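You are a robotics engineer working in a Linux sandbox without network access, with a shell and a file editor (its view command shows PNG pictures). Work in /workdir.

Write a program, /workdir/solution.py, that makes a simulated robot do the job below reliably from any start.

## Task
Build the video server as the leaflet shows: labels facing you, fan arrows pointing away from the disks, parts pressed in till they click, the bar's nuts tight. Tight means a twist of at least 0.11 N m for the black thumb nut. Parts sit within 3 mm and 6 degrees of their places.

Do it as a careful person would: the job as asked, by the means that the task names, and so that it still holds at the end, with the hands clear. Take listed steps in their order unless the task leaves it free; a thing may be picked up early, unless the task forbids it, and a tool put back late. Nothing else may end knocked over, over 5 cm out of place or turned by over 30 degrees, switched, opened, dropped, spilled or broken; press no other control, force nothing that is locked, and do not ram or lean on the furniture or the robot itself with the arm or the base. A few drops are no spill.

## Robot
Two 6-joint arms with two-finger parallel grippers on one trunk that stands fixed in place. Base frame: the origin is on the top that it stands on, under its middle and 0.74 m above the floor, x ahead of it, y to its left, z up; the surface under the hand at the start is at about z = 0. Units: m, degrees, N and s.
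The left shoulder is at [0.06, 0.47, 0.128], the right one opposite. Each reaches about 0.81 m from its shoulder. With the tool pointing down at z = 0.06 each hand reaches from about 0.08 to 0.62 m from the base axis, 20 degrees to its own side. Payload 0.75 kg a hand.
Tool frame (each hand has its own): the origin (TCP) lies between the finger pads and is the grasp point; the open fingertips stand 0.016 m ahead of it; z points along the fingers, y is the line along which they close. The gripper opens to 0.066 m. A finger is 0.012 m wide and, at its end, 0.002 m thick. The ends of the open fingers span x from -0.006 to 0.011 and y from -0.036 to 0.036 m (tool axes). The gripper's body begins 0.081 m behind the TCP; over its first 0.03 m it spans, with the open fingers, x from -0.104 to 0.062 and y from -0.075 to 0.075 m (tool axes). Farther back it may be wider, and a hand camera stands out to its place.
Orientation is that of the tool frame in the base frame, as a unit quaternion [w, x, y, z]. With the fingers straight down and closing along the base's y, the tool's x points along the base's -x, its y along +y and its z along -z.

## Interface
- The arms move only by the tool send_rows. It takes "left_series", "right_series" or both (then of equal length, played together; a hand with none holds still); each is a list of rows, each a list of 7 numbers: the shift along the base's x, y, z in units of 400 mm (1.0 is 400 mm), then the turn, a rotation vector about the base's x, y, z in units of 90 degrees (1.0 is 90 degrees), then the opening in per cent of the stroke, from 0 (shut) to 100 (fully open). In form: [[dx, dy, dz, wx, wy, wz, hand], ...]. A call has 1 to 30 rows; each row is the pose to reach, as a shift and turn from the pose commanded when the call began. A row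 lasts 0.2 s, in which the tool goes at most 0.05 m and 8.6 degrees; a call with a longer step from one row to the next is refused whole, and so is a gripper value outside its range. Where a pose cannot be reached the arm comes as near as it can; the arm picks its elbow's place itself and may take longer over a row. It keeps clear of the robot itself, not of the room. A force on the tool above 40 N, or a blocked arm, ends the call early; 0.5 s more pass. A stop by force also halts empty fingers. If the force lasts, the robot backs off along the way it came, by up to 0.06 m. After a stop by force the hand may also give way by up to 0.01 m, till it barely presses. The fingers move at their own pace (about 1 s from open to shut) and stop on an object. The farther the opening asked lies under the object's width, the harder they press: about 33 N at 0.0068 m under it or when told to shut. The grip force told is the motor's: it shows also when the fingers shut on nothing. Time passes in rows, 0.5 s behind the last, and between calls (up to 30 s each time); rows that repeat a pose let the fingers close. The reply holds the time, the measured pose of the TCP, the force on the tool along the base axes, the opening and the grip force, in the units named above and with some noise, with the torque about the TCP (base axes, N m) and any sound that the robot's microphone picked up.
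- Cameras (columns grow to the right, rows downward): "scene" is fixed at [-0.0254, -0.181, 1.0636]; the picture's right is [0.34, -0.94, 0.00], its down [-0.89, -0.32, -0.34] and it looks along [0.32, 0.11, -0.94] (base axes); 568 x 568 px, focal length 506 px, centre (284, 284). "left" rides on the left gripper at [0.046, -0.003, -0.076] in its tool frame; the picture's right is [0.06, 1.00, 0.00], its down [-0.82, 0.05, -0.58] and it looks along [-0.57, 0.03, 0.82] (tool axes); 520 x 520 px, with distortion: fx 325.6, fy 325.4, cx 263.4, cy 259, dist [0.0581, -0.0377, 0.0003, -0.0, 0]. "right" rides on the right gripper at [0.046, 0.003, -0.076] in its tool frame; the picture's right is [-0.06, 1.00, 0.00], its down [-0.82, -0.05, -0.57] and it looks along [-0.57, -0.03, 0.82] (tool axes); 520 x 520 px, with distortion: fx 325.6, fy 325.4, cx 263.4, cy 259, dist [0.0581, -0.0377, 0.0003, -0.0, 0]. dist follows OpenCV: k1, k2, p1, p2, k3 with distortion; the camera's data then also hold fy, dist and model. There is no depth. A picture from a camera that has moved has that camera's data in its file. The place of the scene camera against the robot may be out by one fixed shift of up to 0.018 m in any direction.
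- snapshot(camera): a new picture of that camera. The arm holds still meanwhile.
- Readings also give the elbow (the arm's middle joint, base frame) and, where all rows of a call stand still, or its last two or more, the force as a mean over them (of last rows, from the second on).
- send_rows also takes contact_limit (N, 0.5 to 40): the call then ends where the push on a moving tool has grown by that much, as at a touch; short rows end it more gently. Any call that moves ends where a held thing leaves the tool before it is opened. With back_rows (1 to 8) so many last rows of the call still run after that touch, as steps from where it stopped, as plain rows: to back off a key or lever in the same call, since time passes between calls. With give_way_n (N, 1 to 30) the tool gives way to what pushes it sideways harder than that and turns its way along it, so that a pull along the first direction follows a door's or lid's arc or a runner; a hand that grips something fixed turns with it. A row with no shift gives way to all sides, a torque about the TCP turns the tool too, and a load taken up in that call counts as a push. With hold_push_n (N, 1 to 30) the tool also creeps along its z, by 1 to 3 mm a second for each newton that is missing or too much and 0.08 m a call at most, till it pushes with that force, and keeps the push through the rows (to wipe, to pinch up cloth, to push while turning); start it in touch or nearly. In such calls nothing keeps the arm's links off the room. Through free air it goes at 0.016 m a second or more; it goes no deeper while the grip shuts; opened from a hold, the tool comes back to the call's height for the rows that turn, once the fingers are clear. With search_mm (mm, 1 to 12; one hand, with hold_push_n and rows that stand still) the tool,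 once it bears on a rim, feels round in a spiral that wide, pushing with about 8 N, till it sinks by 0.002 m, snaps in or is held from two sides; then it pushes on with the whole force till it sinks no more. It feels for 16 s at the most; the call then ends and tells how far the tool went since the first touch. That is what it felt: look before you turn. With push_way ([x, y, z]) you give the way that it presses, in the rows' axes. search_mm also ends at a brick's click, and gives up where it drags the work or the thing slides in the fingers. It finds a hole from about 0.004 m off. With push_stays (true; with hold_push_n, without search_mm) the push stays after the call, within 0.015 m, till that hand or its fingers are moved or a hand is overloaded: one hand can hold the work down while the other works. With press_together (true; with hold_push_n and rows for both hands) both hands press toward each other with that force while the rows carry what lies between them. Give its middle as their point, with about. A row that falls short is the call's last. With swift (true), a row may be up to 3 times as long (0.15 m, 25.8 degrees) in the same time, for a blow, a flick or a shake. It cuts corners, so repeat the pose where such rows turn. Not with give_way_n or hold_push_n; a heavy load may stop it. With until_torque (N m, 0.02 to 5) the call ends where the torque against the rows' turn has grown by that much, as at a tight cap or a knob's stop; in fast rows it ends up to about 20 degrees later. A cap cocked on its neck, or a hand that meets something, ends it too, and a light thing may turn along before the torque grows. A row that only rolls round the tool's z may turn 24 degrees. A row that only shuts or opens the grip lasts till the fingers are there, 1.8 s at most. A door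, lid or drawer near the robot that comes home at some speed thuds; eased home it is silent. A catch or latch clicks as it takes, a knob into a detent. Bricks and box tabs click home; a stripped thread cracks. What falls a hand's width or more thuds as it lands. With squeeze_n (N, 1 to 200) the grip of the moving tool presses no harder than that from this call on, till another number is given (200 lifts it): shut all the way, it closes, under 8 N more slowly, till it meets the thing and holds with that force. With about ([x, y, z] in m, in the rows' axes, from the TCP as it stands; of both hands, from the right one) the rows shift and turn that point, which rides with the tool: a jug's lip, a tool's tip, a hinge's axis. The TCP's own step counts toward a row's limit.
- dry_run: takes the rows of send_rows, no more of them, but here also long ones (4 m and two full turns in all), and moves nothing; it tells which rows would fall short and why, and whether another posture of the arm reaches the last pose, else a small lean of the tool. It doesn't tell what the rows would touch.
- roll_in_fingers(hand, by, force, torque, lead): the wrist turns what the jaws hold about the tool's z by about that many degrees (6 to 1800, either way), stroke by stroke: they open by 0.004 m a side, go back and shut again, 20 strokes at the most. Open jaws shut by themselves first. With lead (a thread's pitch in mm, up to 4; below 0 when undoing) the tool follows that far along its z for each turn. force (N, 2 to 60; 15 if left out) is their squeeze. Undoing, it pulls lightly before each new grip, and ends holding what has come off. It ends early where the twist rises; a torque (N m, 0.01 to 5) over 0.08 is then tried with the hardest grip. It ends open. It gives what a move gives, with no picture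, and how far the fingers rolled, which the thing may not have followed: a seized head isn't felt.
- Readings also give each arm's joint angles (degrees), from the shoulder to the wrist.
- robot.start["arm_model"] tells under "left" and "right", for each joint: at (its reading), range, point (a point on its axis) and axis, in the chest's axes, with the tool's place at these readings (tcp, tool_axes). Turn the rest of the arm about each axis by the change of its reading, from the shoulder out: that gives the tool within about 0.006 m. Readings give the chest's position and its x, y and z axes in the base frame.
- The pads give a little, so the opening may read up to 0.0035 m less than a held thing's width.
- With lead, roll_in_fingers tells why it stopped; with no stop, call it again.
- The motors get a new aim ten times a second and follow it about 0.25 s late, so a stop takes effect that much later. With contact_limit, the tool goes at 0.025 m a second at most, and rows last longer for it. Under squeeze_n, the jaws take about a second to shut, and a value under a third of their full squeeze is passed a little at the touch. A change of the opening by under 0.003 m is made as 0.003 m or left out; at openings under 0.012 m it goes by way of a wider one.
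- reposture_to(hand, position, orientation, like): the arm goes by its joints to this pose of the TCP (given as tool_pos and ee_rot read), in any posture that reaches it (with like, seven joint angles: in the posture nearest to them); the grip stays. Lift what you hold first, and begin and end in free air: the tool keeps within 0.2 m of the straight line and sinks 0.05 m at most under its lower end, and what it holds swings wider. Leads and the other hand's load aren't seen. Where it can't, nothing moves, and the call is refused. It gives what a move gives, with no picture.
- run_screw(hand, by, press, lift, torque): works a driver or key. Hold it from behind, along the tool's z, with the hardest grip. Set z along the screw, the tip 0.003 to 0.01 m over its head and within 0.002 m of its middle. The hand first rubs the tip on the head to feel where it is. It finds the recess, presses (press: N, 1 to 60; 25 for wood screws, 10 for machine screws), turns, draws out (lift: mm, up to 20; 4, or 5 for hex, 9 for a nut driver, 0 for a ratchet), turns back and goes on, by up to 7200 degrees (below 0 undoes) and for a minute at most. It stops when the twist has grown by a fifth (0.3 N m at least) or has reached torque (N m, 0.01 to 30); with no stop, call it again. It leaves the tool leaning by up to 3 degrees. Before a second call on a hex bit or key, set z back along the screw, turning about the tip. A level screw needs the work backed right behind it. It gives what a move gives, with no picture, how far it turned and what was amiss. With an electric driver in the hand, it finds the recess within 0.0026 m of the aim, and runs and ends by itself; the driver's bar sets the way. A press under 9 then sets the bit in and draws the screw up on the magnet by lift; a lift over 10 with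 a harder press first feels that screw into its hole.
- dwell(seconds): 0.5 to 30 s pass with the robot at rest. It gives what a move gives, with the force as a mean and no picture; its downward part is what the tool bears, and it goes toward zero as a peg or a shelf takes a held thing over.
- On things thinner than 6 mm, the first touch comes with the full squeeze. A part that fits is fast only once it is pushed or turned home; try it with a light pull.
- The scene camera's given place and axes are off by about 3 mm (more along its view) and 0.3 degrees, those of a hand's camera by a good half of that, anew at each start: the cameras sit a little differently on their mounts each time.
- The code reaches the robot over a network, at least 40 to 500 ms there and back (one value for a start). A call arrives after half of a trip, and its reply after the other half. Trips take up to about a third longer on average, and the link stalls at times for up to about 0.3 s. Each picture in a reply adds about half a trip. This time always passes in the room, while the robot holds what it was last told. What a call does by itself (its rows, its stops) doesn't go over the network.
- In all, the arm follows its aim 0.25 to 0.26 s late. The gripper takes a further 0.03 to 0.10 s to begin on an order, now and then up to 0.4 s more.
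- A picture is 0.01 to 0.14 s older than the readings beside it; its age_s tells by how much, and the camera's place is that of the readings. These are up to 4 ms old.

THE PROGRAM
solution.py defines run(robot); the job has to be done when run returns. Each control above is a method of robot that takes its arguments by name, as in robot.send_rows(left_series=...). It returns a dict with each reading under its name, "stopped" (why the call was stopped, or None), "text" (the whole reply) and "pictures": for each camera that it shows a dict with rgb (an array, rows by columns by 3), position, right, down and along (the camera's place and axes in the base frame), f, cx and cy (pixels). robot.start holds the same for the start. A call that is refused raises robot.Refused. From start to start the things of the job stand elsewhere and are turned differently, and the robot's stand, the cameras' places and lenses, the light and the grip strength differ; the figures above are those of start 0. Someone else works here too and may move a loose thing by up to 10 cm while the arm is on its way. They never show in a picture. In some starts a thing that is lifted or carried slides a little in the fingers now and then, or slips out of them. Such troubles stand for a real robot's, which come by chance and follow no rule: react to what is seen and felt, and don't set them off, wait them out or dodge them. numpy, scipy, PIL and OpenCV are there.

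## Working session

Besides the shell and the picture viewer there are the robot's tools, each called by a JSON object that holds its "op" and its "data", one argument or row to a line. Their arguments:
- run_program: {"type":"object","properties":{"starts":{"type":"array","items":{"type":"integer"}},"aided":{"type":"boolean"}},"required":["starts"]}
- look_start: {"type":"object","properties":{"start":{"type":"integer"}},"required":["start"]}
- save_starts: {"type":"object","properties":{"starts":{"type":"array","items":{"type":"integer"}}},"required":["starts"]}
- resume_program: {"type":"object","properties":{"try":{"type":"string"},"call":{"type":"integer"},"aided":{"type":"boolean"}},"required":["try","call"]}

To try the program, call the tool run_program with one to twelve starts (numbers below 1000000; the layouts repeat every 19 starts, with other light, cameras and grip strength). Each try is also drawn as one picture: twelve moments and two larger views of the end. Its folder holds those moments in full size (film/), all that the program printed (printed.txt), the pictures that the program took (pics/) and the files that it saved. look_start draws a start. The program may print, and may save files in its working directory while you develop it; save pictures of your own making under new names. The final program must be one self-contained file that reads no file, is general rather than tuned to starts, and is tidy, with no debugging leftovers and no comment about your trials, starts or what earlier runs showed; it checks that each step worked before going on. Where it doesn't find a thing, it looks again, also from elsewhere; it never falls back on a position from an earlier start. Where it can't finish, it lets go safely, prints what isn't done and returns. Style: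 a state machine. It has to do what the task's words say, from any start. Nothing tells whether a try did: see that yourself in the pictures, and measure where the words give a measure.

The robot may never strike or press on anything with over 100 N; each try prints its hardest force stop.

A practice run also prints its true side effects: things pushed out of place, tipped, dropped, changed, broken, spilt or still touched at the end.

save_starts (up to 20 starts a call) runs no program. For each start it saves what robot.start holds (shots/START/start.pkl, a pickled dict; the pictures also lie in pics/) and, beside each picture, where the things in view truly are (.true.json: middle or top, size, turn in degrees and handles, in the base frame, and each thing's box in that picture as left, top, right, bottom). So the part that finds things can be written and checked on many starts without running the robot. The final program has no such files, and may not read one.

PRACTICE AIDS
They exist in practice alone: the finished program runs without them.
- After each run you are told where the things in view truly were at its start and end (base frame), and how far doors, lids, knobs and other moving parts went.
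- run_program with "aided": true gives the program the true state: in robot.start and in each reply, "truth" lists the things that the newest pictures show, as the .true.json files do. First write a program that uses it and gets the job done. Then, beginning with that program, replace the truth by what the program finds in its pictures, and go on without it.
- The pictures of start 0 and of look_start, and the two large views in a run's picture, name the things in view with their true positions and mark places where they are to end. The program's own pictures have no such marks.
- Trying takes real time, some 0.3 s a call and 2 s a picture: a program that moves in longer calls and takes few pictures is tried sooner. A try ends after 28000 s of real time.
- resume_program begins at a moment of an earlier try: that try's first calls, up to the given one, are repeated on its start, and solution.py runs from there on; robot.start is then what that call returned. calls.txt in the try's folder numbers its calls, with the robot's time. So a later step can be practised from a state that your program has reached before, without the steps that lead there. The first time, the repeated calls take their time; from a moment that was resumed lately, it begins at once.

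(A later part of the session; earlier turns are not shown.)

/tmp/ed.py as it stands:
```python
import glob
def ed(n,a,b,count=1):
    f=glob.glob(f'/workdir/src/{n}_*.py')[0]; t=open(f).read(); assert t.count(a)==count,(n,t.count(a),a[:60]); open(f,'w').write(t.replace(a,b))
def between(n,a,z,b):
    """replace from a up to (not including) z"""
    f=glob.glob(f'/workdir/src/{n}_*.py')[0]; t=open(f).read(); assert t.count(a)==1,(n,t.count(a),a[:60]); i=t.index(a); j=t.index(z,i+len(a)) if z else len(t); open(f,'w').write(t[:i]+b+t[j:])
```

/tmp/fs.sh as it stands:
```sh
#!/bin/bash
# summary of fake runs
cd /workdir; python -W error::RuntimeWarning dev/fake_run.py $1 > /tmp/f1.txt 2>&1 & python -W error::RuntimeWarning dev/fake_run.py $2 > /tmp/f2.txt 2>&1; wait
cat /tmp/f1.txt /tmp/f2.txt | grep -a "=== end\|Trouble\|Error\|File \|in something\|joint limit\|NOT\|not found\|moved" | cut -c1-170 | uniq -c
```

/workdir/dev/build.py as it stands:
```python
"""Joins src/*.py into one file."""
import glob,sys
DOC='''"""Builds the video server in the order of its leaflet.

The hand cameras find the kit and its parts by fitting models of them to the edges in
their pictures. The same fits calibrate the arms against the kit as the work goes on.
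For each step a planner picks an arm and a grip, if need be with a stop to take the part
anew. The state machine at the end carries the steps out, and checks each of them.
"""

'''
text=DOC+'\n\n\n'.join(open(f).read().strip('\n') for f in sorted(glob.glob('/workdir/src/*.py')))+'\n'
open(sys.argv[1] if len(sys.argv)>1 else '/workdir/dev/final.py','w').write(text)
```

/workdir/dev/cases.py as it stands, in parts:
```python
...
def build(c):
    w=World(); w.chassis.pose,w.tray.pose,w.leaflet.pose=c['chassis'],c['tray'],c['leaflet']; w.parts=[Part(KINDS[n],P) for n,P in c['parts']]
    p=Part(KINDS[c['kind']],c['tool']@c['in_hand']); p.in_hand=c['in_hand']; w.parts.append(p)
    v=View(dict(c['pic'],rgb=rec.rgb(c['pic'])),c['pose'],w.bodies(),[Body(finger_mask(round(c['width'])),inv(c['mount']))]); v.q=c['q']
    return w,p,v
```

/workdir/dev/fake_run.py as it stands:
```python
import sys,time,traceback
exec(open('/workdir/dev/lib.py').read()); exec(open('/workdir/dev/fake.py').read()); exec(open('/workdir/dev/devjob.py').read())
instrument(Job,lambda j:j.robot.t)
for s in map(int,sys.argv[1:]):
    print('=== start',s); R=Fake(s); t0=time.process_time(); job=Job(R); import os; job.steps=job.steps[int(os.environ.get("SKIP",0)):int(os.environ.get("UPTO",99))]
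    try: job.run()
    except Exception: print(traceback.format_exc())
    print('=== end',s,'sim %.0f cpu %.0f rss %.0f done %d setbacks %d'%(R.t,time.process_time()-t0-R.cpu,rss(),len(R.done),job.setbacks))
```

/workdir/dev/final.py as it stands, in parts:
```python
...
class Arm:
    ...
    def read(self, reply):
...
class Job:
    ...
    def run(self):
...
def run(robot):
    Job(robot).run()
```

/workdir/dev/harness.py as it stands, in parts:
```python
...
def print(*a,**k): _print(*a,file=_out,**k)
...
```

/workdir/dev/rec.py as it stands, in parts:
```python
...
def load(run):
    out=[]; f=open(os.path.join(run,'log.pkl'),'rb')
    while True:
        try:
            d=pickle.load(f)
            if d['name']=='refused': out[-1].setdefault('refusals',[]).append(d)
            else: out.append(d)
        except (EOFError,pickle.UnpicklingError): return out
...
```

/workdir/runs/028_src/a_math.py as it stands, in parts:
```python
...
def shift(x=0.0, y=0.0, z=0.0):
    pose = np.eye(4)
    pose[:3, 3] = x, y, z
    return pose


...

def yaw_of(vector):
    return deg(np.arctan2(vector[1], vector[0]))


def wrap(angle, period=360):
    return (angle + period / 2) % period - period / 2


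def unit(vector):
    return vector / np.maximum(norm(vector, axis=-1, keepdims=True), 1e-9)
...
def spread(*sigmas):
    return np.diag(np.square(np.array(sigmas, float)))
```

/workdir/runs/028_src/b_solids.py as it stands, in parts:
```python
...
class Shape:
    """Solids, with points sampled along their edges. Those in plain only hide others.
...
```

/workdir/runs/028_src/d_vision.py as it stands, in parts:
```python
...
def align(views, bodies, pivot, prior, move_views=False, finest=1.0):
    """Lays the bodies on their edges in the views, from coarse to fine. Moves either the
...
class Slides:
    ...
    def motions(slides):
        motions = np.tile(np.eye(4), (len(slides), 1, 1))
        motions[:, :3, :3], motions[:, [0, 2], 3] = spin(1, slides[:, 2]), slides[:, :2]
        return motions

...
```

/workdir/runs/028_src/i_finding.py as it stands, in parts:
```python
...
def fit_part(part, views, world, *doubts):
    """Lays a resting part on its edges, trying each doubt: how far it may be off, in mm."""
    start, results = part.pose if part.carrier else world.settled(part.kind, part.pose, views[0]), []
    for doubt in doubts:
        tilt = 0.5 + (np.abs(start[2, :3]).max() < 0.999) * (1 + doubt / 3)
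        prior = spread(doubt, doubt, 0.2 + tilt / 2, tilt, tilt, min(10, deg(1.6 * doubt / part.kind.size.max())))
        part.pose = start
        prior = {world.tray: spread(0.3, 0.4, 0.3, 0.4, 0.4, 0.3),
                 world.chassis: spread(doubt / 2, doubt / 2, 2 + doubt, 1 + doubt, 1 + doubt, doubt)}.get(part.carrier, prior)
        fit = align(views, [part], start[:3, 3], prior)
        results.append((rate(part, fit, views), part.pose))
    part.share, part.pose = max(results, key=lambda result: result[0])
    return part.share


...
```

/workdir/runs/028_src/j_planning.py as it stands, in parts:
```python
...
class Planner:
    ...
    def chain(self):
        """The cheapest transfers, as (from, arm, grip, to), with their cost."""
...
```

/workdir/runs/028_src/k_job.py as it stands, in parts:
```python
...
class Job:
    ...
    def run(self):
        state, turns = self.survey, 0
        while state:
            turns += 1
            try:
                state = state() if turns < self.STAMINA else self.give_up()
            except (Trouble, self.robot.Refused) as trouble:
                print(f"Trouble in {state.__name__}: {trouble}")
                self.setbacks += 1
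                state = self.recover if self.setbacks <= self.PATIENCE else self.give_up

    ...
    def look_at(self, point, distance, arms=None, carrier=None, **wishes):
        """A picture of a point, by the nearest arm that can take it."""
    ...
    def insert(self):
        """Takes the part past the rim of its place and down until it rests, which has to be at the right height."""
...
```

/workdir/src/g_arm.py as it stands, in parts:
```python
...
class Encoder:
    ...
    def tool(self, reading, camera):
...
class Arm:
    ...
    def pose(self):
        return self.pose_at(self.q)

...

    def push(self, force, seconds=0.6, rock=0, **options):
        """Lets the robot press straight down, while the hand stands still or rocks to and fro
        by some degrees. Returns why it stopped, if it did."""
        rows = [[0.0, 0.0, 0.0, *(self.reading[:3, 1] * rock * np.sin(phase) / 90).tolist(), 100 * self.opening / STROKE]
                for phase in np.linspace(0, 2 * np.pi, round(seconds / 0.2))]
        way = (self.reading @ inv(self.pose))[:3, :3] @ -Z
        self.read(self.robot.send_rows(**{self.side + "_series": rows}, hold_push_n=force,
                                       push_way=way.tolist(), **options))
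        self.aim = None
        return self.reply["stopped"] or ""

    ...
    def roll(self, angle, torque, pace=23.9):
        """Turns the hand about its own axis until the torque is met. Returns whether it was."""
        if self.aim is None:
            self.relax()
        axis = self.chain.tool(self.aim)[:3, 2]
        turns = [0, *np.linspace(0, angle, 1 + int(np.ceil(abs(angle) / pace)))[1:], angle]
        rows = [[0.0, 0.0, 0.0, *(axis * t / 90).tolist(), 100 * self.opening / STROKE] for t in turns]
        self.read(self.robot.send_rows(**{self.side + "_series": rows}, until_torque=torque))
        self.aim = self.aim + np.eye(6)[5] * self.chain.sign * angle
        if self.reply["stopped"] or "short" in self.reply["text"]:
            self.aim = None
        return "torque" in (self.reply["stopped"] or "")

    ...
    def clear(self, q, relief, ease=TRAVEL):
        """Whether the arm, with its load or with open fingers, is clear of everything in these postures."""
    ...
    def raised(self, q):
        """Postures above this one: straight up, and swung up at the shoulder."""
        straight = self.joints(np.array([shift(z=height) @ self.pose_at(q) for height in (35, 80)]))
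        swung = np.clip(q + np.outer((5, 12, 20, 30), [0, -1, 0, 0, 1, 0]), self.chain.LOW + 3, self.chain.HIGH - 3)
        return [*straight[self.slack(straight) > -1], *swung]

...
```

```bash
cd /workdir; cat src/d_vision.py; sed -n 60,119p src/e_kinematics.py
```

```text
# ----------------------------------------------------------------------------
# Pictures, and fitting shapes to their edges
# ----------------------------------------------------------------------------

class View:
    """A picture with its lens, the camera's pose and what is known to be in it: the
    scenery, and the riders, whose poses are given in the camera's frame."""

    def __init__(self, picture, pose, scenery=(), riders=()):
        self.rgb, self.pose, self.scenery, self.riders = picture["rgb"], pose, scenery, riders
        self.focal = np.array([picture["f"], picture.get("fy", picture["f"])], float)
        self.centre = np.array([picture["cx"], picture["cy"]], float)
        self.lens = np.array(picture.get("dist", np.zeros(5)), float)
        self.size = np.array(self.rgb.shape[1::-1])

    def scene(self, bodies=()):
        return [*bodies, *(body for body in self.scenery if body not in bodies),
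                *(Body(rider.shape, self.pose @ rider.pose) for rider in self.riders)]

    def bend(self, xy):
        x, y = xy[..., 0], xy[..., 1]
        k1, k2, p1, p2, k3 = self.lens
        r = np.minimum(x * x + y * y, 1.8)
        radial = 1 + r * (k1 + r * (k2 + r * k3))
        return np.stack([x * radial + 2 * p1 * x * y + p2 * (r + 2 * x * x),
                         y * radial + 2 * p2 * x * y + p1 * (r + 2 * y * y)], -1)

    def pixels(self, xy):
        return self.bend(xy) * self.focal + self.centre

    def slopes(self, pixels):
        bent = (np.asarray(pixels, float) - self.centre) / self.focal
        xy = bent
        for _ in range(4):
            xy = xy + bent - self.bend(xy)
        return xy

    def project(self, points):
        local = apply(inv(self.pose), points)
        return self.pixels(local[..., :2] / np.maximum(local[..., 2:], 1.0))

    def inside(self, pixels, margin=0):
        return np.all((pixels >= margin) & (pixels <= self.size - 1 - margin), -1)

    def rays(self, pixels):
        xy = self.slopes(pixels)
        return np.concatenate([xy, np.ones_like(xy[..., :1])], -1) @ self.pose[:3, :3].T

    def on_level(self, pixels, height):
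        rays, eye = self.rays(pixels), self.pose[:3, 3]
        return eye + rays * (height - eye[2]) / np.minimum(rays[..., 2:], -1e-3)

    def colours(self, pixels, blur):
        """The blurred picture's colours at an array of pixels."""
        flat = pixels.reshape(len(pixels), -1, 2).astype(np.float32)
        low = np.clip([flat[..., k].min() - 3 * blur for k in (0, 1)], 0, self.size - 2).astype(int)
        high = np.clip([flat[..., k].max() + 3 * blur + 2 for k in (0, 1)], 2, self.size).astype(int)
        image = cv2.GaussianBlur(self.rgb[low[1]:high[1], low[0]:high[0]].astype(np.float32), (0, 0), blur)
        values = cv2.remap(image, flat - low.astype(np.float32), None, cv2.INTER_LINEAR, borderMode=cv2.BORDER_REPLICATE)
        return values.reshape(pixels.shape[:-1] + (3,))

    def cast(self, scene, xy):
        """For rays of these slopes: the depth, the body hit and its colour."""
        xy = xy.astype(np.float32)
        order = np.argsort(xy[:, 0])
        x, y = xy[order].T
        rays = np.stack([x, y, np.ones_like(x)])
        depth = np.full(len(x), np.inf, np.float32)
        hit = np.full(len(x), -1)
        colour = np.full((len(x), 3), np.nan, np.float32)
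        for index, body in enumerate(scene):
            shape, local = body.shape, inv(self.pose) @ body.pose
            corners = apply(local, shape.corners)
            flat = corners[:, :2] / np.maximum(corners[:, 2:], 1e-3)
            low, high = np.minimum.reduceat(flat, shape.starts), np.maximum.reduceat(flat, shape.starts)
            ahead = np.maximum.reduceat(corners[:, 2], shape.starts) > 0
            first, last = np.searchsorted(x, low[:, 0]), np.searchsorted(x, high[:, 0])
            for k in np.flatnonzero(ahead & (last > first)):
                band = y[first[k]:last[k]]
                ids = first[k] + np.flatnonzero((band > low[k, 1]) & (band < high[k, 1]))
                if not len(ids):
                    continue
                solid = shape.solids[k]
                normals = solid.planes[:, :3] @ local[:3, :3].T
                offsets = solid.planes[:, 3] + normals @ local[:3, 3]
                front = offsets < 0
                if not front.any():
                    continue
                nearness = (normals / offsets[:, None]).astype(np.float32) @ rays[:, ids]
                enter, leave = nearness[front].min(0), nearness[~front].max(0, initial=1e-9)
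                got = enter > np.maximum(leave, 1 / depth[ids])
                face = nearness[front][:, got].argmin(0)
                shade = 0.7 + 0.3 * solid.planes[front, :3] @ body.pose[2, :3]
                ids = ids[got]
                depth[ids], hit[ids] = 1 / enter[got], index
                colour[ids] = shade[face, None] * solid.colour
        back = np.argsort(order)
        return depth[back], hit[back], colour[back]

    def sees(self, scene, points, slack=1.0):
        local = apply(inv(self.pose), points)
        xy = local[:, :2] / np.maximum(local[:, 2:], 1.0)
        return ((local[:, 2] > 1) & self.inside(self.pixels(xy), 3)
                & (self.cast(scene, xy)[0] > local[:, 2] - slack))


class Edges:
    """How well a picture shows the edges of some bodies, as they are shifted sideways.

    Across each edge the expected run of colours is compared with the picture. The bodies
    are taken to move together, by a step about the pivot."""

    HALF = 7
    VIVID = (2 * np.eye(3) - 1 / 3).astype(np.float32)

    def __init__(self, view, scene, bodies, pivot, reach=5.0, grain=1.0, most=700, marks_only=False):
        self.count, self.weight, self.likeness, self.jacobian = 0, np.zeros(0), np.zeros((0, 1)), np.zeros((0, 6))
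        self.pitch = pitch = 0.5 * grain
        eye, to_camera = view.pose[:3, 3], inv(view.pose)
        points, tangents = [], []
        for body in bodies:
            shape = body.shape
            ways = unit(apply(inv(body.pose), eye) - shape.points)
            facing = np.einsum("nkj,nj->nk", shape.sides, ways) > 0
            shown = np.where(shape.smooth, facing[:, 0] != facing[:, 1], facing.any(1))
            shown &= np.where(shape.outward.any(1), (shape.outward * ways).sum(1) > 0.33, not marks_only)
            points.append(apply(body.pose, shape.points[shown]))
            tangents.append(shape.tangents[shown] @ body.pose[:3, :3].T)
        points, tangents = np.vstack(points), np.vstack(tangents)
        ids = np.flatnonzero(view.inside(view.project(points), 3 + 3 * grain))
        ids = ids[np.random.default_rng(0).permutation(len(ids))[:4 * most]]
        ids = ids[view.sees(scene, points[ids], 0.4)][:int(1.6 * most)]
        if not len(ids):
            return
        local, along = apply(to_camera, points[ids]), tangents[ids] @ view.pose[:3, :3]
        xy = local[:, :2] / local[:, 2:]
        way = along[:, :2] - xy * along[:, 2:]
        way, length = unit(way), np.minimum(norm(way, axis=1), 1)
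        across = way[:, ::-1] * [-1, 1]
        pixel = 1 / view.focal[0]

        # The expected profiles, blurred like the picture.
        spots = (np.arange(-self.HALF - 3, self.HALF + 3) + 0.5) * pitch
        colours = view.cast(scene, (xy[:, None] + across[:, None] * spots[:, None] * pixel).reshape(-1, 2))[2]
        jumps = np.diff(colours.reshape(len(ids), -1, 3), axis=1) @ self.VIVID
        own = norm(jumps[:, self.HALF + 2], axis=1)
        keep = np.flatnonzero((own > 9) & np.isfinite(jumps).all((1, 2)))[:most]
        if not len(keep):
            return
        lag = np.arange(-self.HALF - 2, self.HALF + 3)
        kernel = np.exp(-0.5 * ((lag[2:-2, None] - lag) / 2.2) ** 2)
        window = np.exp(-0.5 * (lag[2:-2] / 4.5) ** 2)
        expected = np.einsum("ij,njc->nic", kernel / kernel[self.HALF].sum(), jumps[keep])
        ids, local, xy, way, across = ids[keep], local[keep], xy[keep], way[keep], across[keep]

        # The profiles in the picture, and their likeness to the expected ones at each shift.
        span = int(np.ceil(reach / pitch))
        spots = (np.arange(-self.HALF - span - 1, self.HALF + span + 1) + 0.5) * pitch * pixel
        lines = xy[:, None] + across[:, None] * spots[:, None]
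        lines = view.pixels(lines)[:, None] + (way[:, None] * np.c_[[-1.2, 0, 1.2]] * grain)[:, :, None]
        seen = view.colours(lines, 0.65 * grain).mean(1) @ self.VIVID
        seen = np.lib.stride_tricks.sliding_window_view(np.diff(seen, axis=1), 2 * self.HALF + 1, axis=1)
        strength = np.sqrt(np.einsum("nic,i->n", expected ** 2, window))
        energy = np.einsum("nsci,nsci,i->ns", seen, seen, window.astype(np.float32))
        overlap = np.einsum("nsci,nic->ns", seen, (expected * window[:, None]).astype(np.float32))
        floor = 2.5 ** 2 + (0.12 * strength) ** 2
        self.likeness = overlap / strength[:, None] / np.sqrt(energy + floor[:, None])
        self.shifts = np.arange(-span, span + 1) * pitch
        self.weight = np.minimum(own[keep] / 45, 1.0) * length[keep]
        self.count, self.points = len(ids), points[ids]
        pull = np.c_[across, -(across * xy).sum(1)] / local[:, 2:] / pixel @ view.pose[:3, :3].T
        self.jacobian = np.c_[pull, rad(np.cross(self.points - pivot, pull))]

    def likeness_at(self, steps):
        """Each edge's likeness after each of these steps."""
        index = np.rint((self.jacobian @ steps.T - self.shifts[0]) / self.pitch).astype(int)
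        values = np.take_along_axis(self.likeness, np.clip(index, 0, len(self.shifts) - 1), 1)
        return np.where((index >= 0) & (index < len(self.shifts)), values, 0)

    def merit(self, steps):
        return self.weight @ np.maximum(self.likeness_at(steps), 0) ** 2

    def offsets(self, step, sigma):
        """Where each edge is found near its place after the step, and how surely."""
        now = self.jacobian @ step
        odds = np.exp(12 * (self.likeness - 0.55) - 0.5 * ((self.shifts - now[:, None]) / sigma) ** 2)
        total = odds.sum(1) + 1e-12
        found = odds @ self.shifts / total
        return found, self.weight * total / (total + 3) / (1 + ((found - now) / sigma) ** 2)


class Fit:
    """The step that lays edges on a picture, its information, the bias that the prior gave
    it and the share of edges found."""

    def __init__(self, edge_sets, prior, start=None, search=0):
        edge_sets = [e for e in edge_sets if e.count]
        self.step, self.bias, self.information = np.zeros(6), np.zeros(6), np.zeros((6, 6))
        self.share, self.count = 0.0, sum(e.weight.sum() for e in edge_sets)
        if not edge_sets:
            return
        centre = np.zeros(6) if start is None else start
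        stiffness, step = inv(prior), np.zeros(6)
        if search:
            step = self.best_guess(edge_sets, prior, search)
        for sigma in (4, 3, 2.5, 2, 2, 2):
            information, pull = np.zeros((6, 6)), np.zeros(6)
            for e in edge_sets:
                found, weight = e.offsets(step, sigma * e.pitch)
                weight = weight / (1.6 * e.pitch) ** 2 / np.sqrt(1 + e.count / 60)
                information += e.jacobian.T * weight @ e.jacobian
                pull += e.jacobian.T * weight @ found
            step = np.linalg.solve(information + stiffness, pull + stiffness @ centre)
        self.step, self.information = step, information
        self.bias = step - np.linalg.solve(information + 0.02 * stiffness, pull + 0.02 * stiffness @ centre)
        self.share = sum(e.weight @ np.clip(e.likeness_at(step[None])[:, 0] * 2.5 - 0.75, 0, 1)
                         for e in edge_sets) / self.count

    @staticmethod
    def best_guess(edge_sets, prior, tries):
        rng, root = np.random.default_rng(1), np.linalg.cholesky(prior)
        steps = np.vstack([np.zeros(6), rng.normal(size=(tries, 6)) @ root.T])
        for scale in (0.4, 0.2, 0.1, 0):
            merit = sum(e.merit(steps) for e in edge_sets)
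            merit *= 1 - 0.01 * (np.linalg.solve(root, steps.T) ** 2).sum(0)
            best = steps[np.argsort(-merit)[:8]]
            steps = np.vstack([best, np.repeat(best, tries // 16, 0)
                               + scale * rng.normal(size=(8 * (tries // 16), 6)) @ root.T])
        return best[0]


def align(views, bodies, pivot, prior, move_views=False, finest=1.0):
    """Lays the bodies on their edges in the views, from coarse to fine. Moves either the
    bodies together or the views. Returns the last fit, with the whole step."""
    points = np.vstack([apply(body.pose, body.shape.points[::3]) for body in bodies])
    steps = np.linalg.cholesky(prior).T[:, None]
    blur = size = 0.0
    for view in views:
        shown = points[view.inside(view.project(points))]
        if len(shown):
            moved = shown + steps[..., :3] + np.cross(rad(steps[..., 3:]), shown - pivot)
            blur = max(blur, np.median(norm(view.project(moved) - view.project(shown), axis=(0, 2))))
            size = max(size, np.ptp(view.project(shown), axis=0).max())
    grains = [grain for grain, least in ((5, 10), (3, 4.5), (1.8, 1.8))
              if blur > least and finest < grain < size / 14] + [finest]
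    total = np.zeros(6)
    for stage, grain in enumerate(grains):
        reach = 4.5 * grain if stage else np.clip(2.4 * blur, 4 * grain, 45)
        edge_sets = [Edges(view, view.scene(bodies), bodies, pivot, reach, grain, 700 if grain < 2 else 350)
                     for view in views]
        fit = Fit(edge_sets, prior, -total, search=500 if stage == 0 and blur > 1.8 else 0)
        motion = nudged(shift(*pivot), fit.step) @ shift(*-pivot)
        for thing in views if move_views else bodies:
            thing.pose = (inv(motion) if move_views else motion) @ thing.pose
        total, pivot = total + fit.step, apply(inv(motion) if move_views else motion, pivot)
    fit.step = total
    return fit


class Slides:
    """Searches a view for the ways in which a held part may have slid and swivelled between the pads."""

    def __init__(self, view, part, pad):
        self.view, self.part, self.pad = view, part, pad

    def edges(self, reach):
        """The part's edges, and how much each moves with a slide, from 0 to 1."""
        edges = Edges(self.view, self.view.scene([self.part]), [self.part], self.pad[:3, 3], reach)
        return edges, np.hypot(*(unit(edges.jacobian[:, :3]) @ self.pad[:3, [0, 2]]).T)

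    def score(self):
        """The share of the edges found, among those that tell of a slide."""
        edges, moving = self.edges(0.5)
        weight = edges.weight * np.minimum(moving / 0.15, 1) ** 4
        return weight @ np.clip(edges.likeness.max(1) * 2.5 - 0.75, 0, 1) / (weight.sum() + 1)

    @staticmethod
    def motions(slides):
        motions = np.tile(np.eye(4), (len(slides), 1, 1))
        motions[:, :3, :3], motions[:, [0, 2], 3] = spin(1, slides[:, 2]), slides[:, :2]
        return motions

    def likely_poses(self, swivel):
        """The best few poses. The edges that cross the hand are followed far, first with some slack."""
        edges, moving = self.edges(60)
        ids = np.flatnonzero(moving > 0.88)[:100]
        if not len(ids):
            return []
        points = np.c_[apply(inv(self.pad), edges.points[ids]), np.ones(len(ids))].T.astype(np.float32)
        across = unit((edges.jacobian[ids, :3] @ self.view.pose[:3, :3])[:, :2]).T.astype(np.float32)
        likeness = np.pad(np.maximum(edges.likeness[ids, 1:-1], 0) ** 2, ((0, 0), (1, 1)))

        def places(slides):
            x, y, z = np.moveaxis((inv(self.view.pose) @ self.pad @ self.motions(slides)).astype(np.float32)[:, :3] @ points, 1, 0)
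            return (x * across[0] + y * across[1]) / z * np.float32(self.view.focal[0] / edges.pitch)

        rng, scatter, sag = np.random.default_rng(1), np.array([5, 5, swivel]), -4 * np.r_[self.pad[2, [0, 2]], 0]
        slides, origin = sag + scatter * rng.normal(size=(12000, 3)), places(np.zeros((1, 3))) - len(edges.shifts) / 2
        for slack, scale in ((11, 0.15), (5, 0.06), (3, 0.025), (1, 0)):
            index = np.clip((places(slides) - origin).astype(int), 0, len(edges.shifts) - 1)
            merit = cv2.dilate(likeness, np.ones((1, slack)))[np.arange(len(ids)), index] @ edges.weight[ids]
            slides, best = slides[np.argsort(merit * (0.03 * norm((slides - sag) / scatter, axis=1) ** 2 - 1))], []
            while len(best) < 20 and len(slides):
                best.append(slides[0])
                slides = slides[norm((slides - slides[0]) / [5, 5, 12], axis=1) > 0.3]
            slides = np.vstack([best, np.repeat(best, 100, 0) + scale * scatter * rng.normal(size=(100 * len(best), 3))])
        return self.pad @ self.motions(np.array(best[:3])) @ inv(self.pad) @ self.part.pose
        fore = spin(2, heading) @ spin(1, lean + bend - 90)
        m = np.swapaxes(fore, -1, -2) @ pose[..., :3, :3] @ self.TO_TOOL.T
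        roll, twist = deg(np.arctan2(m[..., 1, 0], -m[..., 2, 0])), deg(np.arctan2(m[..., 0, 1], m[..., 0, 2]))
        return np.stack([self.sign * heading, lean, bend, self.sign * roll,
                         deg(np.arccos(np.clip(m[..., 0, 0], -1, 1))), self.sign * twist], -1)


class Calibration:
    """Where an arm truly is: its base in the kit's frame, the offsets of its joints and
    the place of its camera, fitted to all sightings of the kit."""

    PRIOR = spread(40, 40, 2, 0.3, 0.3, 5, *[2.0] * 6, 2, 2, 2, 0.3, 0.3, 0.3)
    SCATTER = spread(0.25, 0.25, 0.25, 0.06, 0.06, 0.06)

    def __init__(self, chain, base, mount):
        self.chain, self.first_base, self.first_mount = chain, base, mount
        self.sightings, self.covariance = [], self.PRIOR
        self.take(np.zeros(18))

    def take(self, values):
        self.values, self.offsets = values, values[6:12]
        self.base, self.mount = nudged(self.first_base, values[:6]), nudged(self.first_mount, values[12:])

    def camera(self, q):
        return self.base @ self.chain.tool(q + self.offsets) @ self.mount

    def joints(self, camera):
        return self.chain.joints(inv(self.base) @ camera @ inv(self.mount)) - self.offsets

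    def linearised(self, q):
        """The camera's pose, and its steps for changes of the fitted values."""
        hand, points, axes = self.chain.links(q + self.offsets)
        hand, points, axes = self.base @ hand, apply(self.base, points), axes @ self.base[:3, :3].T
        pose = hand @ self.mount
        jacobian = np.zeros((6, 18))
        points, axes = np.vstack([np.tile(self.base[:3, 3], (3, 1)), points]), np.vstack([np.eye(3), axes])
        jacobian[:3, :3], jacobian[:3, 12:15], jacobian[3:, 15:] = np.eye(3), hand[:3, :3], hand[:3, :3]
        jacobian[:3, 3:12], jacobian[3:, 3:12] = rad(np.cross(axes, pose[:3, 3] - points)).T, axes.T
        return pose, jacobian

    def doubt(self, q):
        jacobian = self.linearised(q)[1]
        return jacobian @ self.covariance @ jacobian.T + self.SCATTER

    def add(self, q, camera, information):
        self.sightings.append((q, camera, information @ inv(np.eye(6) + self.SCATTER @ information)))
        for k in range(3 if len(self.sightings) < 15 else 1):
            stiffness = inv(self.PRIOR)
            pull = -stiffness @ self.values
            for q, camera, information in self.sightings:
                pose, jacobian = self.linearised(q)
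                miss = step_between(pose, camera)
                if k or len(self.sightings) >= 15:
                    information = information / (1 + miss @ information @ miss / 40)
                stiffness += jacobian.T @ information @ jacobian
                pull += jacobian.T @ information @ miss
            self.covariance = inv(stiffness)
            self.take(self.values + self.covariance @ pull)
```

```bash
cd /workdir; cat > /tmp/unused.py <<'E'
import ast,re,collections,subprocess
subprocess.run(['python','/workdir/dev/build.py'])
src=open('/workdir/dev/final.py').read(); t=ast.parse(src)
defs=collections.defaultdict(list); uses=collections.Counter()
for n in ast.walk(t):
    if isinstance(n,(ast.FunctionDef,ast.ClassDef)): defs[n.name].append(n.lineno)
    elif isinstance(n,ast.Name):
        if isinstance(n.ctx,ast.Store): defs[n.id].append(n.lineno)
        else: uses[n.id]+=1
    elif isinstance(n,ast.Attribute):
        if isinstance(n.ctx,ast.Store): defs[n.attr].append(n.lineno)
        else: uses[n.attr]+=1
    elif isinstance(n,ast.Import):
        for a in n.names: defs[a.asname or a.name].append(n.lineno)
print('unused',[(k,v) for k,v in defs.items() if not uses[k] and not k.startswith('_')])
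for f in ast.walk(t):
    if isinstance(f,ast.FunctionDef):
        st={n.id for n in ast.walk(f) if isinstance(n,ast.Name) and isinstance(n.ctx,ast.Store)}|{a.arg for a in f.args.args}
        ld={n.id for n in ast.walk(f) if isinstance(n,ast.Name) and isinstance(n.ctx,ast.Load)}
        u=st-ld-{'_','self'}
        if u: print(f.name,f.lineno,u)
for k,l in enumerate(src.split('\n'),1):
    if len(l)>120: print(k,len(l),l.strip()[:150])
print(len(src.split('\n')),'lines')
E
python /tmp/unused.py
```

```text
unused [('yaw_of', [61]), ('wrap', [65])]
302 123 return Shape([box((-13, 13), (-46, 46), (-23, 23), ORANGE)], plain=[slat for slat in slats if slat not in slats[2::4]],
449 121 values = cv2.remap(image, flat - low.astype(np.float32), None, cv2.INTER_LINEAR, borderMode=cv2.BORDER_REPLICATE)
684 131 x, y, z = np.moveaxis((inv(self.view.pose) @ self.pad @ self.motions(slides)).astype(np.float32)[:, :3] @ points, 1, 0)
696 121 slides = np.vstack([best, np.repeat(best, 100, 0) + scale * scatter * rng.normal(size=(100 * len(best), 3))])
1170 121 rows = [[0.0, 0.0, 0.0, *(self.reading[:3, 1] * rock * np.sin(phase) / 90).tolist(), 100 * self.opening / STROKE]
1266 122 nodes = np.array([start, goal, *self.raised(start), *self.raised(goal), *others[self.clear(others, relief)][:30]])
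1485 121 grips.append((frame @ ry(angle) @ shift(-hold.aside, 0, hold.depth - TIP[2]), hold.width, hold.cost))
1716 124 for solid in np.split(np.rint(8 * ((corners - middle) / PITCH + half)).astype(np.int32), kind.shape.starts[1:]):
1812 126 world.chassis: spread(doubt / 2, doubt / 2, 2 + doubt, 1 + doubt, 1 + doubt, doubt)}.get(part.carrier, prior)
1991 121 unseen = np.exp(-self.coverage) * free * (reach < 640) * (ahead[..., 0] > 20) * (np.abs(ahead[..., 1]) < 540)
2359 126 view = self.look_at(part.pose[:3, 3] + 8 * Z, 170, None, part.carrier, slants=(15, 30, 45, 60), dislike=lambda ways: (
2559 lines
```

```bash
cd /workdir; grep -ln "yaw_of\|wrap(" dev/*.py /tmp/*.py | head -30; cat dev/lib.py; cat > /tmp/e1.py <<'E'
exec(open('/tmp/ed.py').read())
ed('a','''def yaw_of(vector):
    return deg(np.arctan2(vector[1], vector[0]))


def wrap(angle, period=360):
    return (angle + period / 2) % period - period / 2


''','')
ed('c','''    return Shape([box((-13, 13), (-46, 46), (-23, 23), ORANGE)], plain=[slat for slat in slats if slat not in slats[2::4]],
''','''    return Shape([box((-13, 13), (-46, 46), (-23, 23), ORANGE)],
                 plain=[slat for slat in slats if slat not in slats[2::4]],
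''')
ed('d','''        values = cv2.remap(image, flat - low.astype(np.float32), None, cv2.INTER_LINEAR, borderMode=cv2.BORDER_REPLICATE)
''','''        values = cv2.remap(image, flat - low.astype(np.float32), None, cv2.INTER_LINEAR,
                           borderMode=cv2.BORDER_REPLICATE)
''')
ed('d','''            x, y, z = np.moveaxis((inv(self.view.pose) @ self.pad @ self.motions(slides)).astype(np.float32)[:, :3] @ points, 1, 0)
''','''            poses = (inv(self.view.pose) @ self.pad @ self.motions(slides)).astype(np.float32)
            x, y, z = np.moveaxis(poses[:, :3] @ points, 1, 0)
''')
ed('d','''            slides = np.vstack([best, np.repeat(best, 100, 0) + scale * scatter * rng.normal(size=(100 * len(best), 3))])
''','''            changes = scale * scatter * rng.normal(size=(100 * len(best), 3))
            slides = np.vstack([best, np.repeat(best, 100, 0) + changes])
''')
ed('g','''        rows = [[0.0, 0.0, 0.0, *(self.reading[:3, 1] * rock * np.sin(phase) / 90).tolist(), 100 * self.opening / STROKE]
                for phase in np.linspace(0, 2 * np.pi, round(seconds / 0.2))]
''','''        rows = self.turning_rows(self.reading[:3, 1], rock * np.sin(np.linspace(0, 2 * np.pi, round(seconds / 0.2))))
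''')
ed('g','''        axis = self.chain.tool(self.aim)[:3, 2]
        turns = [0, *np.linspace(0, angle, 1 + int(np.ceil(abs(angle) / pace)))[1:], angle]
        rows = [[0.0, 0.0, 0.0, *(axis * t / 90).tolist(), 100 * self.opening / STROKE] for t in turns]
''','''        turns = [*np.linspace(0, angle, 1 + int(np.ceil(abs(angle) / pace))), angle]
        rows = self.turning_rows(self.chain.tool(self.aim)[:3, 2], turns)
''')
ed('g','''    def push(self, force, seconds''','''    def turning_rows(self, axis, angles):
        return [[0.0, 0.0, 0.0, *(axis * angle / 90).tolist(), 100 * self.opening / STROKE] for angle in angles]

    def push(self, force, seconds''')
ed('g','''        nodes = np.array([start, goal, *self.raised(start), *self.raised(goal), *others[self.clear(others, relief)][:30]])
''','''        others = others[self.clear(others, relief)]
        nodes = np.array([start, goal, *self.raised(start), *self.raised(goal), *others[:30]])
''')
ed('h','''                    grips.append((frame @ ry(angle) @ shift(-hold.aside, 0, hold.depth - TIP[2]), hold.width, hold.cost))
''','''                    grip = frame @ ry(angle) @ shift(-hold.aside, 0, hold.depth - TIP[2])
                    grips.append((grip, hold.width, hold.cost))
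''')
ed('i','''            for solid in np.split(np.rint(8 * ((corners - middle) / PITCH + half)).astype(np.int32), kind.shape.starts[1:]):
''','''            eighths = np.rint(8 * ((corners - middle) / PITCH + half)).astype(np.int32)
            for solid in np.split(eighths, kind.shape.starts[1:]):
''')
ed('i','''        prior = spread(doubt, doubt, 0.2 + tilt / 2, tilt, tilt, min(10, deg(1.6 * doubt / part.kind.size.max())))
        part.pose = start
        prior = {world.tray: spread(0.3, 0.4, 0.3, 0.4, 0.4, 0.3),
                 world.chassis: spread(doubt / 2, doubt / 2, 2 + doubt, 1 + doubt, 1 + doubt, doubt)}.get(part.carrier, prior)
        fit = align(views, [part], start[:3, 3], prior)
''','''        swivel = min(10, deg(1.6 * doubt / part.kind.size.max()))
        priors = {None: spread(doubt, doubt, 0.2 + tilt / 2, tilt, tilt, swivel),
                  world.tray: spread(0.3, 0.4, 0.3, 0.4, 0.4, 0.3),
                  world.chassis: spread(doubt / 2, doubt / 2, 2 + doubt, 1 + doubt, 1 + doubt, doubt)}
        part.pose = start
        fit = align(views, [part], start[:3, 3], priors[part.carrier])
''')
ed('i','''            unseen = np.exp(-self.coverage) * free * (reach < 640) * (ahead[..., 0] > 20) * (np.abs(ahead[..., 1]) < 540)
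''','''            free &= (reach < 640) & (ahead[..., 0] > 20) & (np.abs(ahead[..., 1]) < 540)
            unseen = np.exp(-self.coverage) * free
''')
ed('k','''        view = self.look_at(part.pose[:3, 3] + 8 * Z, 170, None, part.carrier, slants=(15, 30, 45, 60), dislike=lambda ways: (
            200 * (ways @ earlier.T > 0.9).sum(1) - 350 * np.clip(-ways @ faces.T - 0.3, 0, 0.4).sum(1)))
''','''
        def dislike(ways):
            return 200 * (ways @ earlier.T > 0.9).sum(1) - 350 * np.clip(-ways @ faces.T - 0.3, 0, 0.4).sum(1)

        view = self.look_at(part.pose[:3, 3] + 8 * Z, 170, None, part.carrier, slants=(15, 30, 45, 60), dislike=dislike)
''')
ed('k','''            except (Trouble, self.robot.Refused) as trouble:
                print''','''            except (Trouble, self.robot.Refused, ValueError) as trouble:
                print''')
E
python /tmp/e1.py; python /tmp/unused.py
```

```text
dev/final.py
dev/kin.py
import glob as _g
for _f in sorted(_g.glob('/workdir/src/*.py')): exec(compile(open(_f).read(),_f,'exec'))
np.set_printoptions(suppress=True,precision=2,linewidth=170)
def render(view,scene,step=1):
    u,v=np.meshgrid(np.arange(0,view.size[0],step),np.arange(0,view.size[1],step))
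    d,h,c=view.cast(scene,view.slopes(np.stack([u,v],-1).reshape(-1,2)))
    return np.nan_to_num(c.reshape(u.shape+(3,)),nan=60).clip(0,255).astype(np.uint8)
def overlay(view,scene,bodies=None,scale=2,crop=None,gamma=0.6,label=None):
    im=cv2.resize(view.rgb,None,fx=scale,fy=scale,interpolation=cv2.INTER_CUBIC); im=np.ascontiguousarray((255*(im/255.)**gamma).astype(np.uint8)[...,::-1])
    e=Edges(view,scene,scene if bodies is None else bodies,np.zeros(3),most=4000)
    if e.count:
        l=e.likeness_at(np.zeros((1,6)))[:,0]
        for p,a in zip(view.project(e.points),l): cv2.circle(im,tuple((((p+.5)*scale-.5)*8).astype(int)),7,(0,255,255) if a>0.55 else (0,0,255),-1,cv2.LINE_AA,3)
    if crop is not None:
        c,h=crop; c=view.project(np.array(c,float)); im=cv2.getRectSubPix(im,(int(2*h*scale),)*2,tuple(((c+.5)*scale-.5).tolist()))
    im=np.ascontiguousarray(im[::-1,::-1])
    if label: cv2.putText(im,str(label),(2,14),0,.5,(255,0,255))
    return im
def sheet(ims,cols,path='/workdir/v/a.png'):
    ims=list(ims)
    while len(ims)%cols: ims.append(np.zeros_like(ims[0]))
    cv2.imwrite(path,np.vstack([np.hstack(ims[i:i+cols]) for i in range(0,len(ims),cols)]))
unused []
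2564 lines
```

```bash
cd /workdir; cat > /tmp/slips.py <<'E'
import sys,glob,re,numpy as np
sys.path.insert(0,'/workdir/dev')
from rec import load
for d in sorted(glob.glob('/workdir/runs/0[0-9][0-9]_start*')):
    try: txt=open(d+'/out.txt',errors='ignore').read()
    except Exception: continue
    if 'left the tool' not in txt: continue
    L=load(d); parts={}
    for line in txt.split('\n'):
        m=re.match(r' *(\d+) .* approach (.*?) \[',line)
        if m: parts[int(m.group(1))]=m.group(2)
    for a,e in zip(L,L[1:]):
        st=e['reply'].get('stopped') or ''
        if 'left the tool' in st:
            s='left' if '(left' in st else 'right'
            p=[v for k,v in parts.items() if k<e['n']]
            if s+'_tool_pos' in a['reply']:
                print(d[14:],e['n'],e['name'],p[-1] if p else '',st[:20],((np.array(e['reply'][s+'_tool_pos'])-a['reply'][s+'_tool_pos'])*1e3).round(),e['reply'].get('heard'))
E
python /tmp/slips.py
```

```text
018_start33 186 send_rows memory module stopped in row 5 (ri [ 2. 21. 46.] None
018_start33 609 send_rows disk clamp bar stopped in row 7 (le [-0. -0. 86.] None
023_start74 473 send_rows blue disk stopped in row 6 (le [ 1. -1. 47.] None
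028_start100 267 send_rows power module stopped in row 6 (ri [ 1.  8. 42.] None
028_start100 419 send_rows red disk stopped in row 6 (le [ 1. -1. 45.] None
028_start100 527 send_rows disk clamp bar stopped in row 5 (le [ 1. -2. 53.] None
028_start100 540 send_rows disk clamp bar stopped in row 7 (le [ 2.  0. 87.] None
028_start94 580 send_rows blue disk stopped in row 5 (le [ 1. -0. 42.] None
```

```bash
cd /workdir; UPTO=16 SKIP=12 /tmp/fs.sh "1" "2"; cp -r src runs/029_src
```

```text
      1 === end 1 sim 376 cpu 12 rss 216 done 4 setbacks 0
      1 === end 2 sim 388 cpu 11 rss 224 done 4 setbacks 0
```

{"op": "run_program", "data": {
  "starts": [95,96,97,98]
}}

```text
start 95: the program ran to its end; ended at 1393 s after 935 calls; force stops 1, the hardest at 40 N; side effects: none; picture: runs/029_start95/film.png
truly, at the start (base frame, m): disk clamp bar middle [0.295, 0.185, 0.02], turned -90.0 degrees; heat sink middle [0.415, -0.225, 0.022], turned -90.0 degrees; red disk drive middle [0.28, 0.285, 0.046], turned -90.0 degrees; yellow disk drive middle [0.37, 0.285, 0.046], turned -90.0 degrees; green disk drive middle [0.235, 0.285, 0.046], turned -90.0 degrees; blue disk drive middle [0.325, 0.285, 0.046], turned -90.0 degrees; case fan middle [0.213, -0.406, 0.019], turned -90.0 degrees; black thumb nut middle [0.559, 0.246, 0.006], turned -2.0 degrees; case fan middle [0.559, -0.351, 0.013], turned 64.0 degrees; push pin middle [0.431, -0.145, 0.015], turned -71.0 degrees; memory module middle [0.23, -0.325, 0.023], turned -90.0 degrees; memory module middle [0.272, -0.325, 0.023], turned -90.0 degrees; camera power card middle [0.317, -0.33, 0.034], turned -90.0 degrees; power module middle [0.439, -0.479, 0.013], turned -112.0 degrees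; video server chassis middle [0.285, -0.017, 0.058], turned -90.0 degrees; video server kit board middle [0.305, -0.02, 0.017], turned -90.0 degrees
truly, at the end (base frame, m): disk clamp bar middle [0.284, 0.064, 0.096], turned -90.0 degrees; heat sink middle [0.221, -0.11, 0.034], turned -89.0 degrees; red disk drive middle [0.231, 0.064, 0.055], turned -90.0 degrees; yellow disk drive middle [0.267, 0.064, 0.055], turned -90.0 degrees; green disk drive middle [0.303, 0.064, 0.055], turned -90.0 degrees; blue disk drive middle [0.339, 0.064, 0.055], turned -90.0 degrees; black thumb nut middle [0.201, 0.064, 0.105], turned 123.0 degrees; case fan middle [0.327, -0.026, 0.045], turned -90.0 degrees; black thumb nut middle [0.369, 0.064, 0.105], turned 162.0 degrees; case fan middle [0.243, -0.026, 0.045], turned -90.0 degrees; memory module middle [0.297, -0.11, 0.034], turned -90.0 degrees; memory module middle [0.269, -0.11, 0.033], turned -90.0 degrees; camera power card middle [0.327, -0.11, 0.044], turned -90.0 degrees; power module middle [0.362, -0.11, 0.04], turned -90.0 degrees; yellow cloth middle [0.288, 0.447, 0.019], its own corners [[0.176, 0.462, 0.005], [0.217, 0.435, 0.001], [0.35, 0.388, 0.001], [0.343, 0.546, 0.002]], 23% lying open; green cloth middle [0.453, 0.445, 0.018], its own corners [[0.503, 0.54, 0.001], [0.489, 0.413, 0.003], [0.507, 0.343, 0.001], [0.382, 0.504, 0.001]], 29% lying open
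left 0 setbacks 0 cpu 50 rss 477

start 96: the program ran to its end; ended at 962 s after 738 calls; force stops 0; side effects: none; picture: runs/029_start96/film.png
truly, at the start (base frame, m): disk clamp bar middle [0.345, 0.185, 0.02], turned -90.0 degrees; heat sink middle [0.465, -0.225, 0.022], turned -90.0 degrees; red disk drive middle [0.33, 0.285, 0.046], turned -90.0 degrees; yellow disk drive middle [0.42, 0.285, 0.046], turned -90.0 degrees; green disk drive middle [0.285, 0.285, 0.046], turned -90.0 degrees; blue disk drive middle [0.375, 0.285, 0.046], turned -90.0 degrees; black thumb nut middle [0.495, 0.284, 0.014], turned 5.0 degrees; case fan middle [0.28, -0.225, 0.038], turned -90.0 degrees; push pin middle [0.456, -0.151, 0.015], turned -34.0 degrees; black thumb nut middle [0.249, 0.327, 0.014], turned -69.0 degrees; case fan middle [0.37, -0.225, 0.038], turned -90.0 degrees; push pin middle [0.557, -0.278, 0.007], turned -51.0 degrees; memory module middle [0.28, -0.325, 0.023], turned -90.0 degrees; memory module middle [0.322, -0.325, 0.023], turned -90.0 degrees; camera power card middle [0.367, -0.33, 0.034], turned -90.0 degrees; power module middle [0.401, -0.384, 0.021], turned -89.0 degrees
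truly, at the end (base frame, m): disk clamp bar middle [0.335, 0.064, 0.096], turned -90.0 degrees; heat sink middle [0.271, -0.11, 0.034], turned -91.0 degrees; red disk drive middle [0.281, 0.064, 0.055], turned -90.0 degrees; yellow disk drive middle [0.317, 0.064, 0.055], turned -90.0 degrees; green disk drive middle [0.353, 0.064, 0.055], turned -90.0 degrees; blue disk drive middle [0.389, 0.064, 0.055], turned -90.0 degrees; black thumb nut middle [0.419, 0.064, 0.105], turned 111.0 degrees; case fan middle [0.293, -0.026, 0.045], turned -90.0 degrees; push pin middle [0.271, -0.146, 0.03], turned 52.0 degrees; black thumb nut middle [0.251, 0.064, 0.105], turned 2.0 degrees; case fan middle [0.377, -0.026, 0.045], turned -90.0 degrees; push pin middle [0.271, -0.074, 0.03], turned 153.0 degrees; memory module middle [0.347, -0.11, 0.034], turned -90.0 degrees; memory module middle [0.319, -0.11, 0.033], turned -90.0 degrees; camera power card middle [0.377, -0.11, 0.045], turned -90.0 degrees; power module middle [0.412, -0.11, 0.04], turned -90.0 degrees
left 0 setbacks 0 cpu 43 rss 469

start 97: the program ran to its end; ended at 1056 s after 778 calls; force stops 0; side effects: none; picture: runs/029_start97/film.png
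truly, at the start (base frame, m): disk clamp bar middle [0.345, 0.235, 0.02], turned -90.0 degrees; heat sink middle [0.465, -0.175, 0.023], turned -90.0 degrees; red disk drive middle [0.33, 0.335, 0.047], turned -90.0 degrees; yellow disk drive middle [0.42, 0.335, 0.047], turned -90.0 degrees; green disk drive middle [0.285, 0.335, 0.046], turned -90.0 degrees; blue disk drive middle [0.375, 0.335, 0.047], turned -90.0 degrees; black thumb nut middle [0.468, 0.348, 0.015], turned 12.0 degrees; case fan middle [0.196, 0.028, 0.019], turned 180.0 degrees; push pin middle [0.571, -0.248, 0.007], turned 64.0 degrees; black thumb nut middle [0.472, 0.175, 0.015], turned -26.0 degrees; case fan middle [0.211, -0.335, 0.021], turned -179.0 degrees; push pin middle [0.537, -0.388, 0.007], turned 86.0 degrees; memory module middle [0.28, -0.275, 0.023], turned -90.0 degrees; memory module middle [0.322, -0.275, 0.023], turned -90.0 degrees; camera power card middle [0.367, -0.28, 0.034], turned -90.0 degrees; power module middle [0.421, -0.405, 0.013], turned 66.0 degrees
truly, at the end (base frame, m): disk clamp bar middle [0.334, 0.115, 0.096], turned -90.0 degrees; heat sink middle [0.271, -0.06, 0.034], turned -90.0 degrees; red disk drive middle [0.28, 0.114, 0.055], turned -90.0 degrees; yellow disk drive middle [0.316, 0.114, 0.055], turned -90.0 degrees; green disk drive middle [0.352, 0.114, 0.055], turned -90.0 degrees; blue disk drive middle [0.388, 0.114, 0.055], turned -90.0 degrees; black thumb nut middle [0.418, 0.115, 0.105], turned 103.0 degrees; case fan middle [0.376, 0.024, 0.045], turned -90.0 degrees; push pin middle [0.271, -0.096, 0.03], turned 146.0 degrees; black thumb nut middle [0.25, 0.114, 0.105], turned 27.0 degrees; case fan middle [0.292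, 0.024, 0.045], turned -90.0 degrees; push pin middle [0.27, -0.024, 0.03], turned 130.0 degrees; memory module middle [0.346, -0.06, 0.033], turned -89.0 degrees; memory module middle [0.318, -0.06, 0.033], turned -90.0 degrees; camera power card middle [0.376, -0.06, 0.044], turned -90.0 degrees; power module middle [0.412, -0.059, 0.041], turned -90.0 degrees
left 0 setbacks 0 cpu 53 rss 461

start 98: the program ran to its end; ended at 1073 s after 770 calls; force stops 0; side effects: none; picture: runs/029_start98/film.png
truly, at the start (base frame, m): disk clamp bar middle [0.345, 0.235, 0.02], turned -90.0 degrees; heat sink middle [0.465, -0.175, 0.022], turned -90.0 degrees; red disk drive middle [0.33, 0.335, 0.046], turned -90.0 degrees; yellow disk drive middle [0.42, 0.335, 0.046], turned -90.0 degrees; green disk drive middle [0.285, 0.335, 0.046], turned -90.0 degrees; blue disk drive middle [0.375, 0.335, 0.046], turned -90.0 degrees; black thumb nut middle [0.104, 0.32, 0.006], turned -134.0 degrees; case fan middle [0.62, -0.25, 0.013], turned -9.0 degrees; push pin middle [0.462, 0.044, 0.015], turned -45.0 degrees; black thumb nut middle [0.467, 0.206, 0.014], turned 85.0 degrees; case fan middle [0.37, -0.175, 0.038], turned -90.0 degrees; memory module middle [0.28, -0.275, 0.023], turned -90.0 degrees; memory module middle [0.322, -0.275, 0.023], turned -90.0 degrees; camera power card middle [0.367, -0.28, 0.034], turned -90.0 degrees; power module middle [0.421, -0.394, 0.017], turned -47.0 degrees; video server chassis middle [0.335, 0.033, 0.058], turned -90.0 degrees
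truly, at the end (base frame, m): disk clamp bar middle [0.334, 0.115, 0.096], turned -90.0 degrees; heat sink middle [0.271, -0.06, 0.034], turned -91.0 degrees; red disk drive middle [0.281, 0.114, 0.055], turned -90.0 degrees; yellow disk drive middle [0.317, 0.114, 0.055], turned -90.0 degrees; green disk drive middle [0.353, 0.114, 0.055], turned -90.0 degrees; blue disk drive middle [0.389, 0.114, 0.055], turned -90.0 degrees; black thumb nut middle [0.419, 0.114, 0.105], turned 6.0 degrees; case fan middle [0.293, 0.024, 0.045], turned -90.0 degrees; push pin middle [0.271, -0.096, 0.03], turned -41.0 degrees; black thumb nut middle [0.251, 0.114, 0.105], turned 126.0 degrees; case fan middle [0.377, 0.024, 0.045], turned -90.0 degrees; push pin middle [0.271, -0.024, 0.031], turned 150.0 degrees; memory module middle [0.347, -0.06, 0.033], turned -90.0 degrees; memory module middle [0.319, -0.06, 0.034], turned -90.0 degrees; camera power card middle [0.377, -0.06, 0.044], turned -90.0 degrees; power module middle [0.412, -0.06, 0.04], turned -90.0 degrees
left 0 setbacks 0 cpu 51 rss 464
```

```bash
cd /workdir; cat > /tmp/tr.sh <<'E'
#!/bin/bash
for d in /workdir/runs/$1_start*; do echo "== $d $(grep -ac 'is in\.' $d/out.txt) searches $(grep -ac ' search ' $d/out.txt)"; awk '$1 ~ /^[0-9]+$/ {n=$1} /Trouble|not found|Not done|force on the tool|moved (tray|chassis)/ {print n,$0}' $d/out.txt | cut -c1-170; done
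E
chmod +x /tmp/tr.sh; /tmp/tr.sh 029
```

```text
== /workdir/runs/029_start95 16 searches 1
145 Trouble in grasp: the fingers shut to 29 mm on the push pin
511 Trouble in insert: the case fan does not go in
527       ! stopped in row 5 (right hand): the force on the tool passed its limit at 40 N (the reading | snap | []
== /workdir/runs/029_start96 16 searches 0
== /workdir/runs/029_start97 16 searches 1
== /workdir/runs/029_start98 16 searches 0
```

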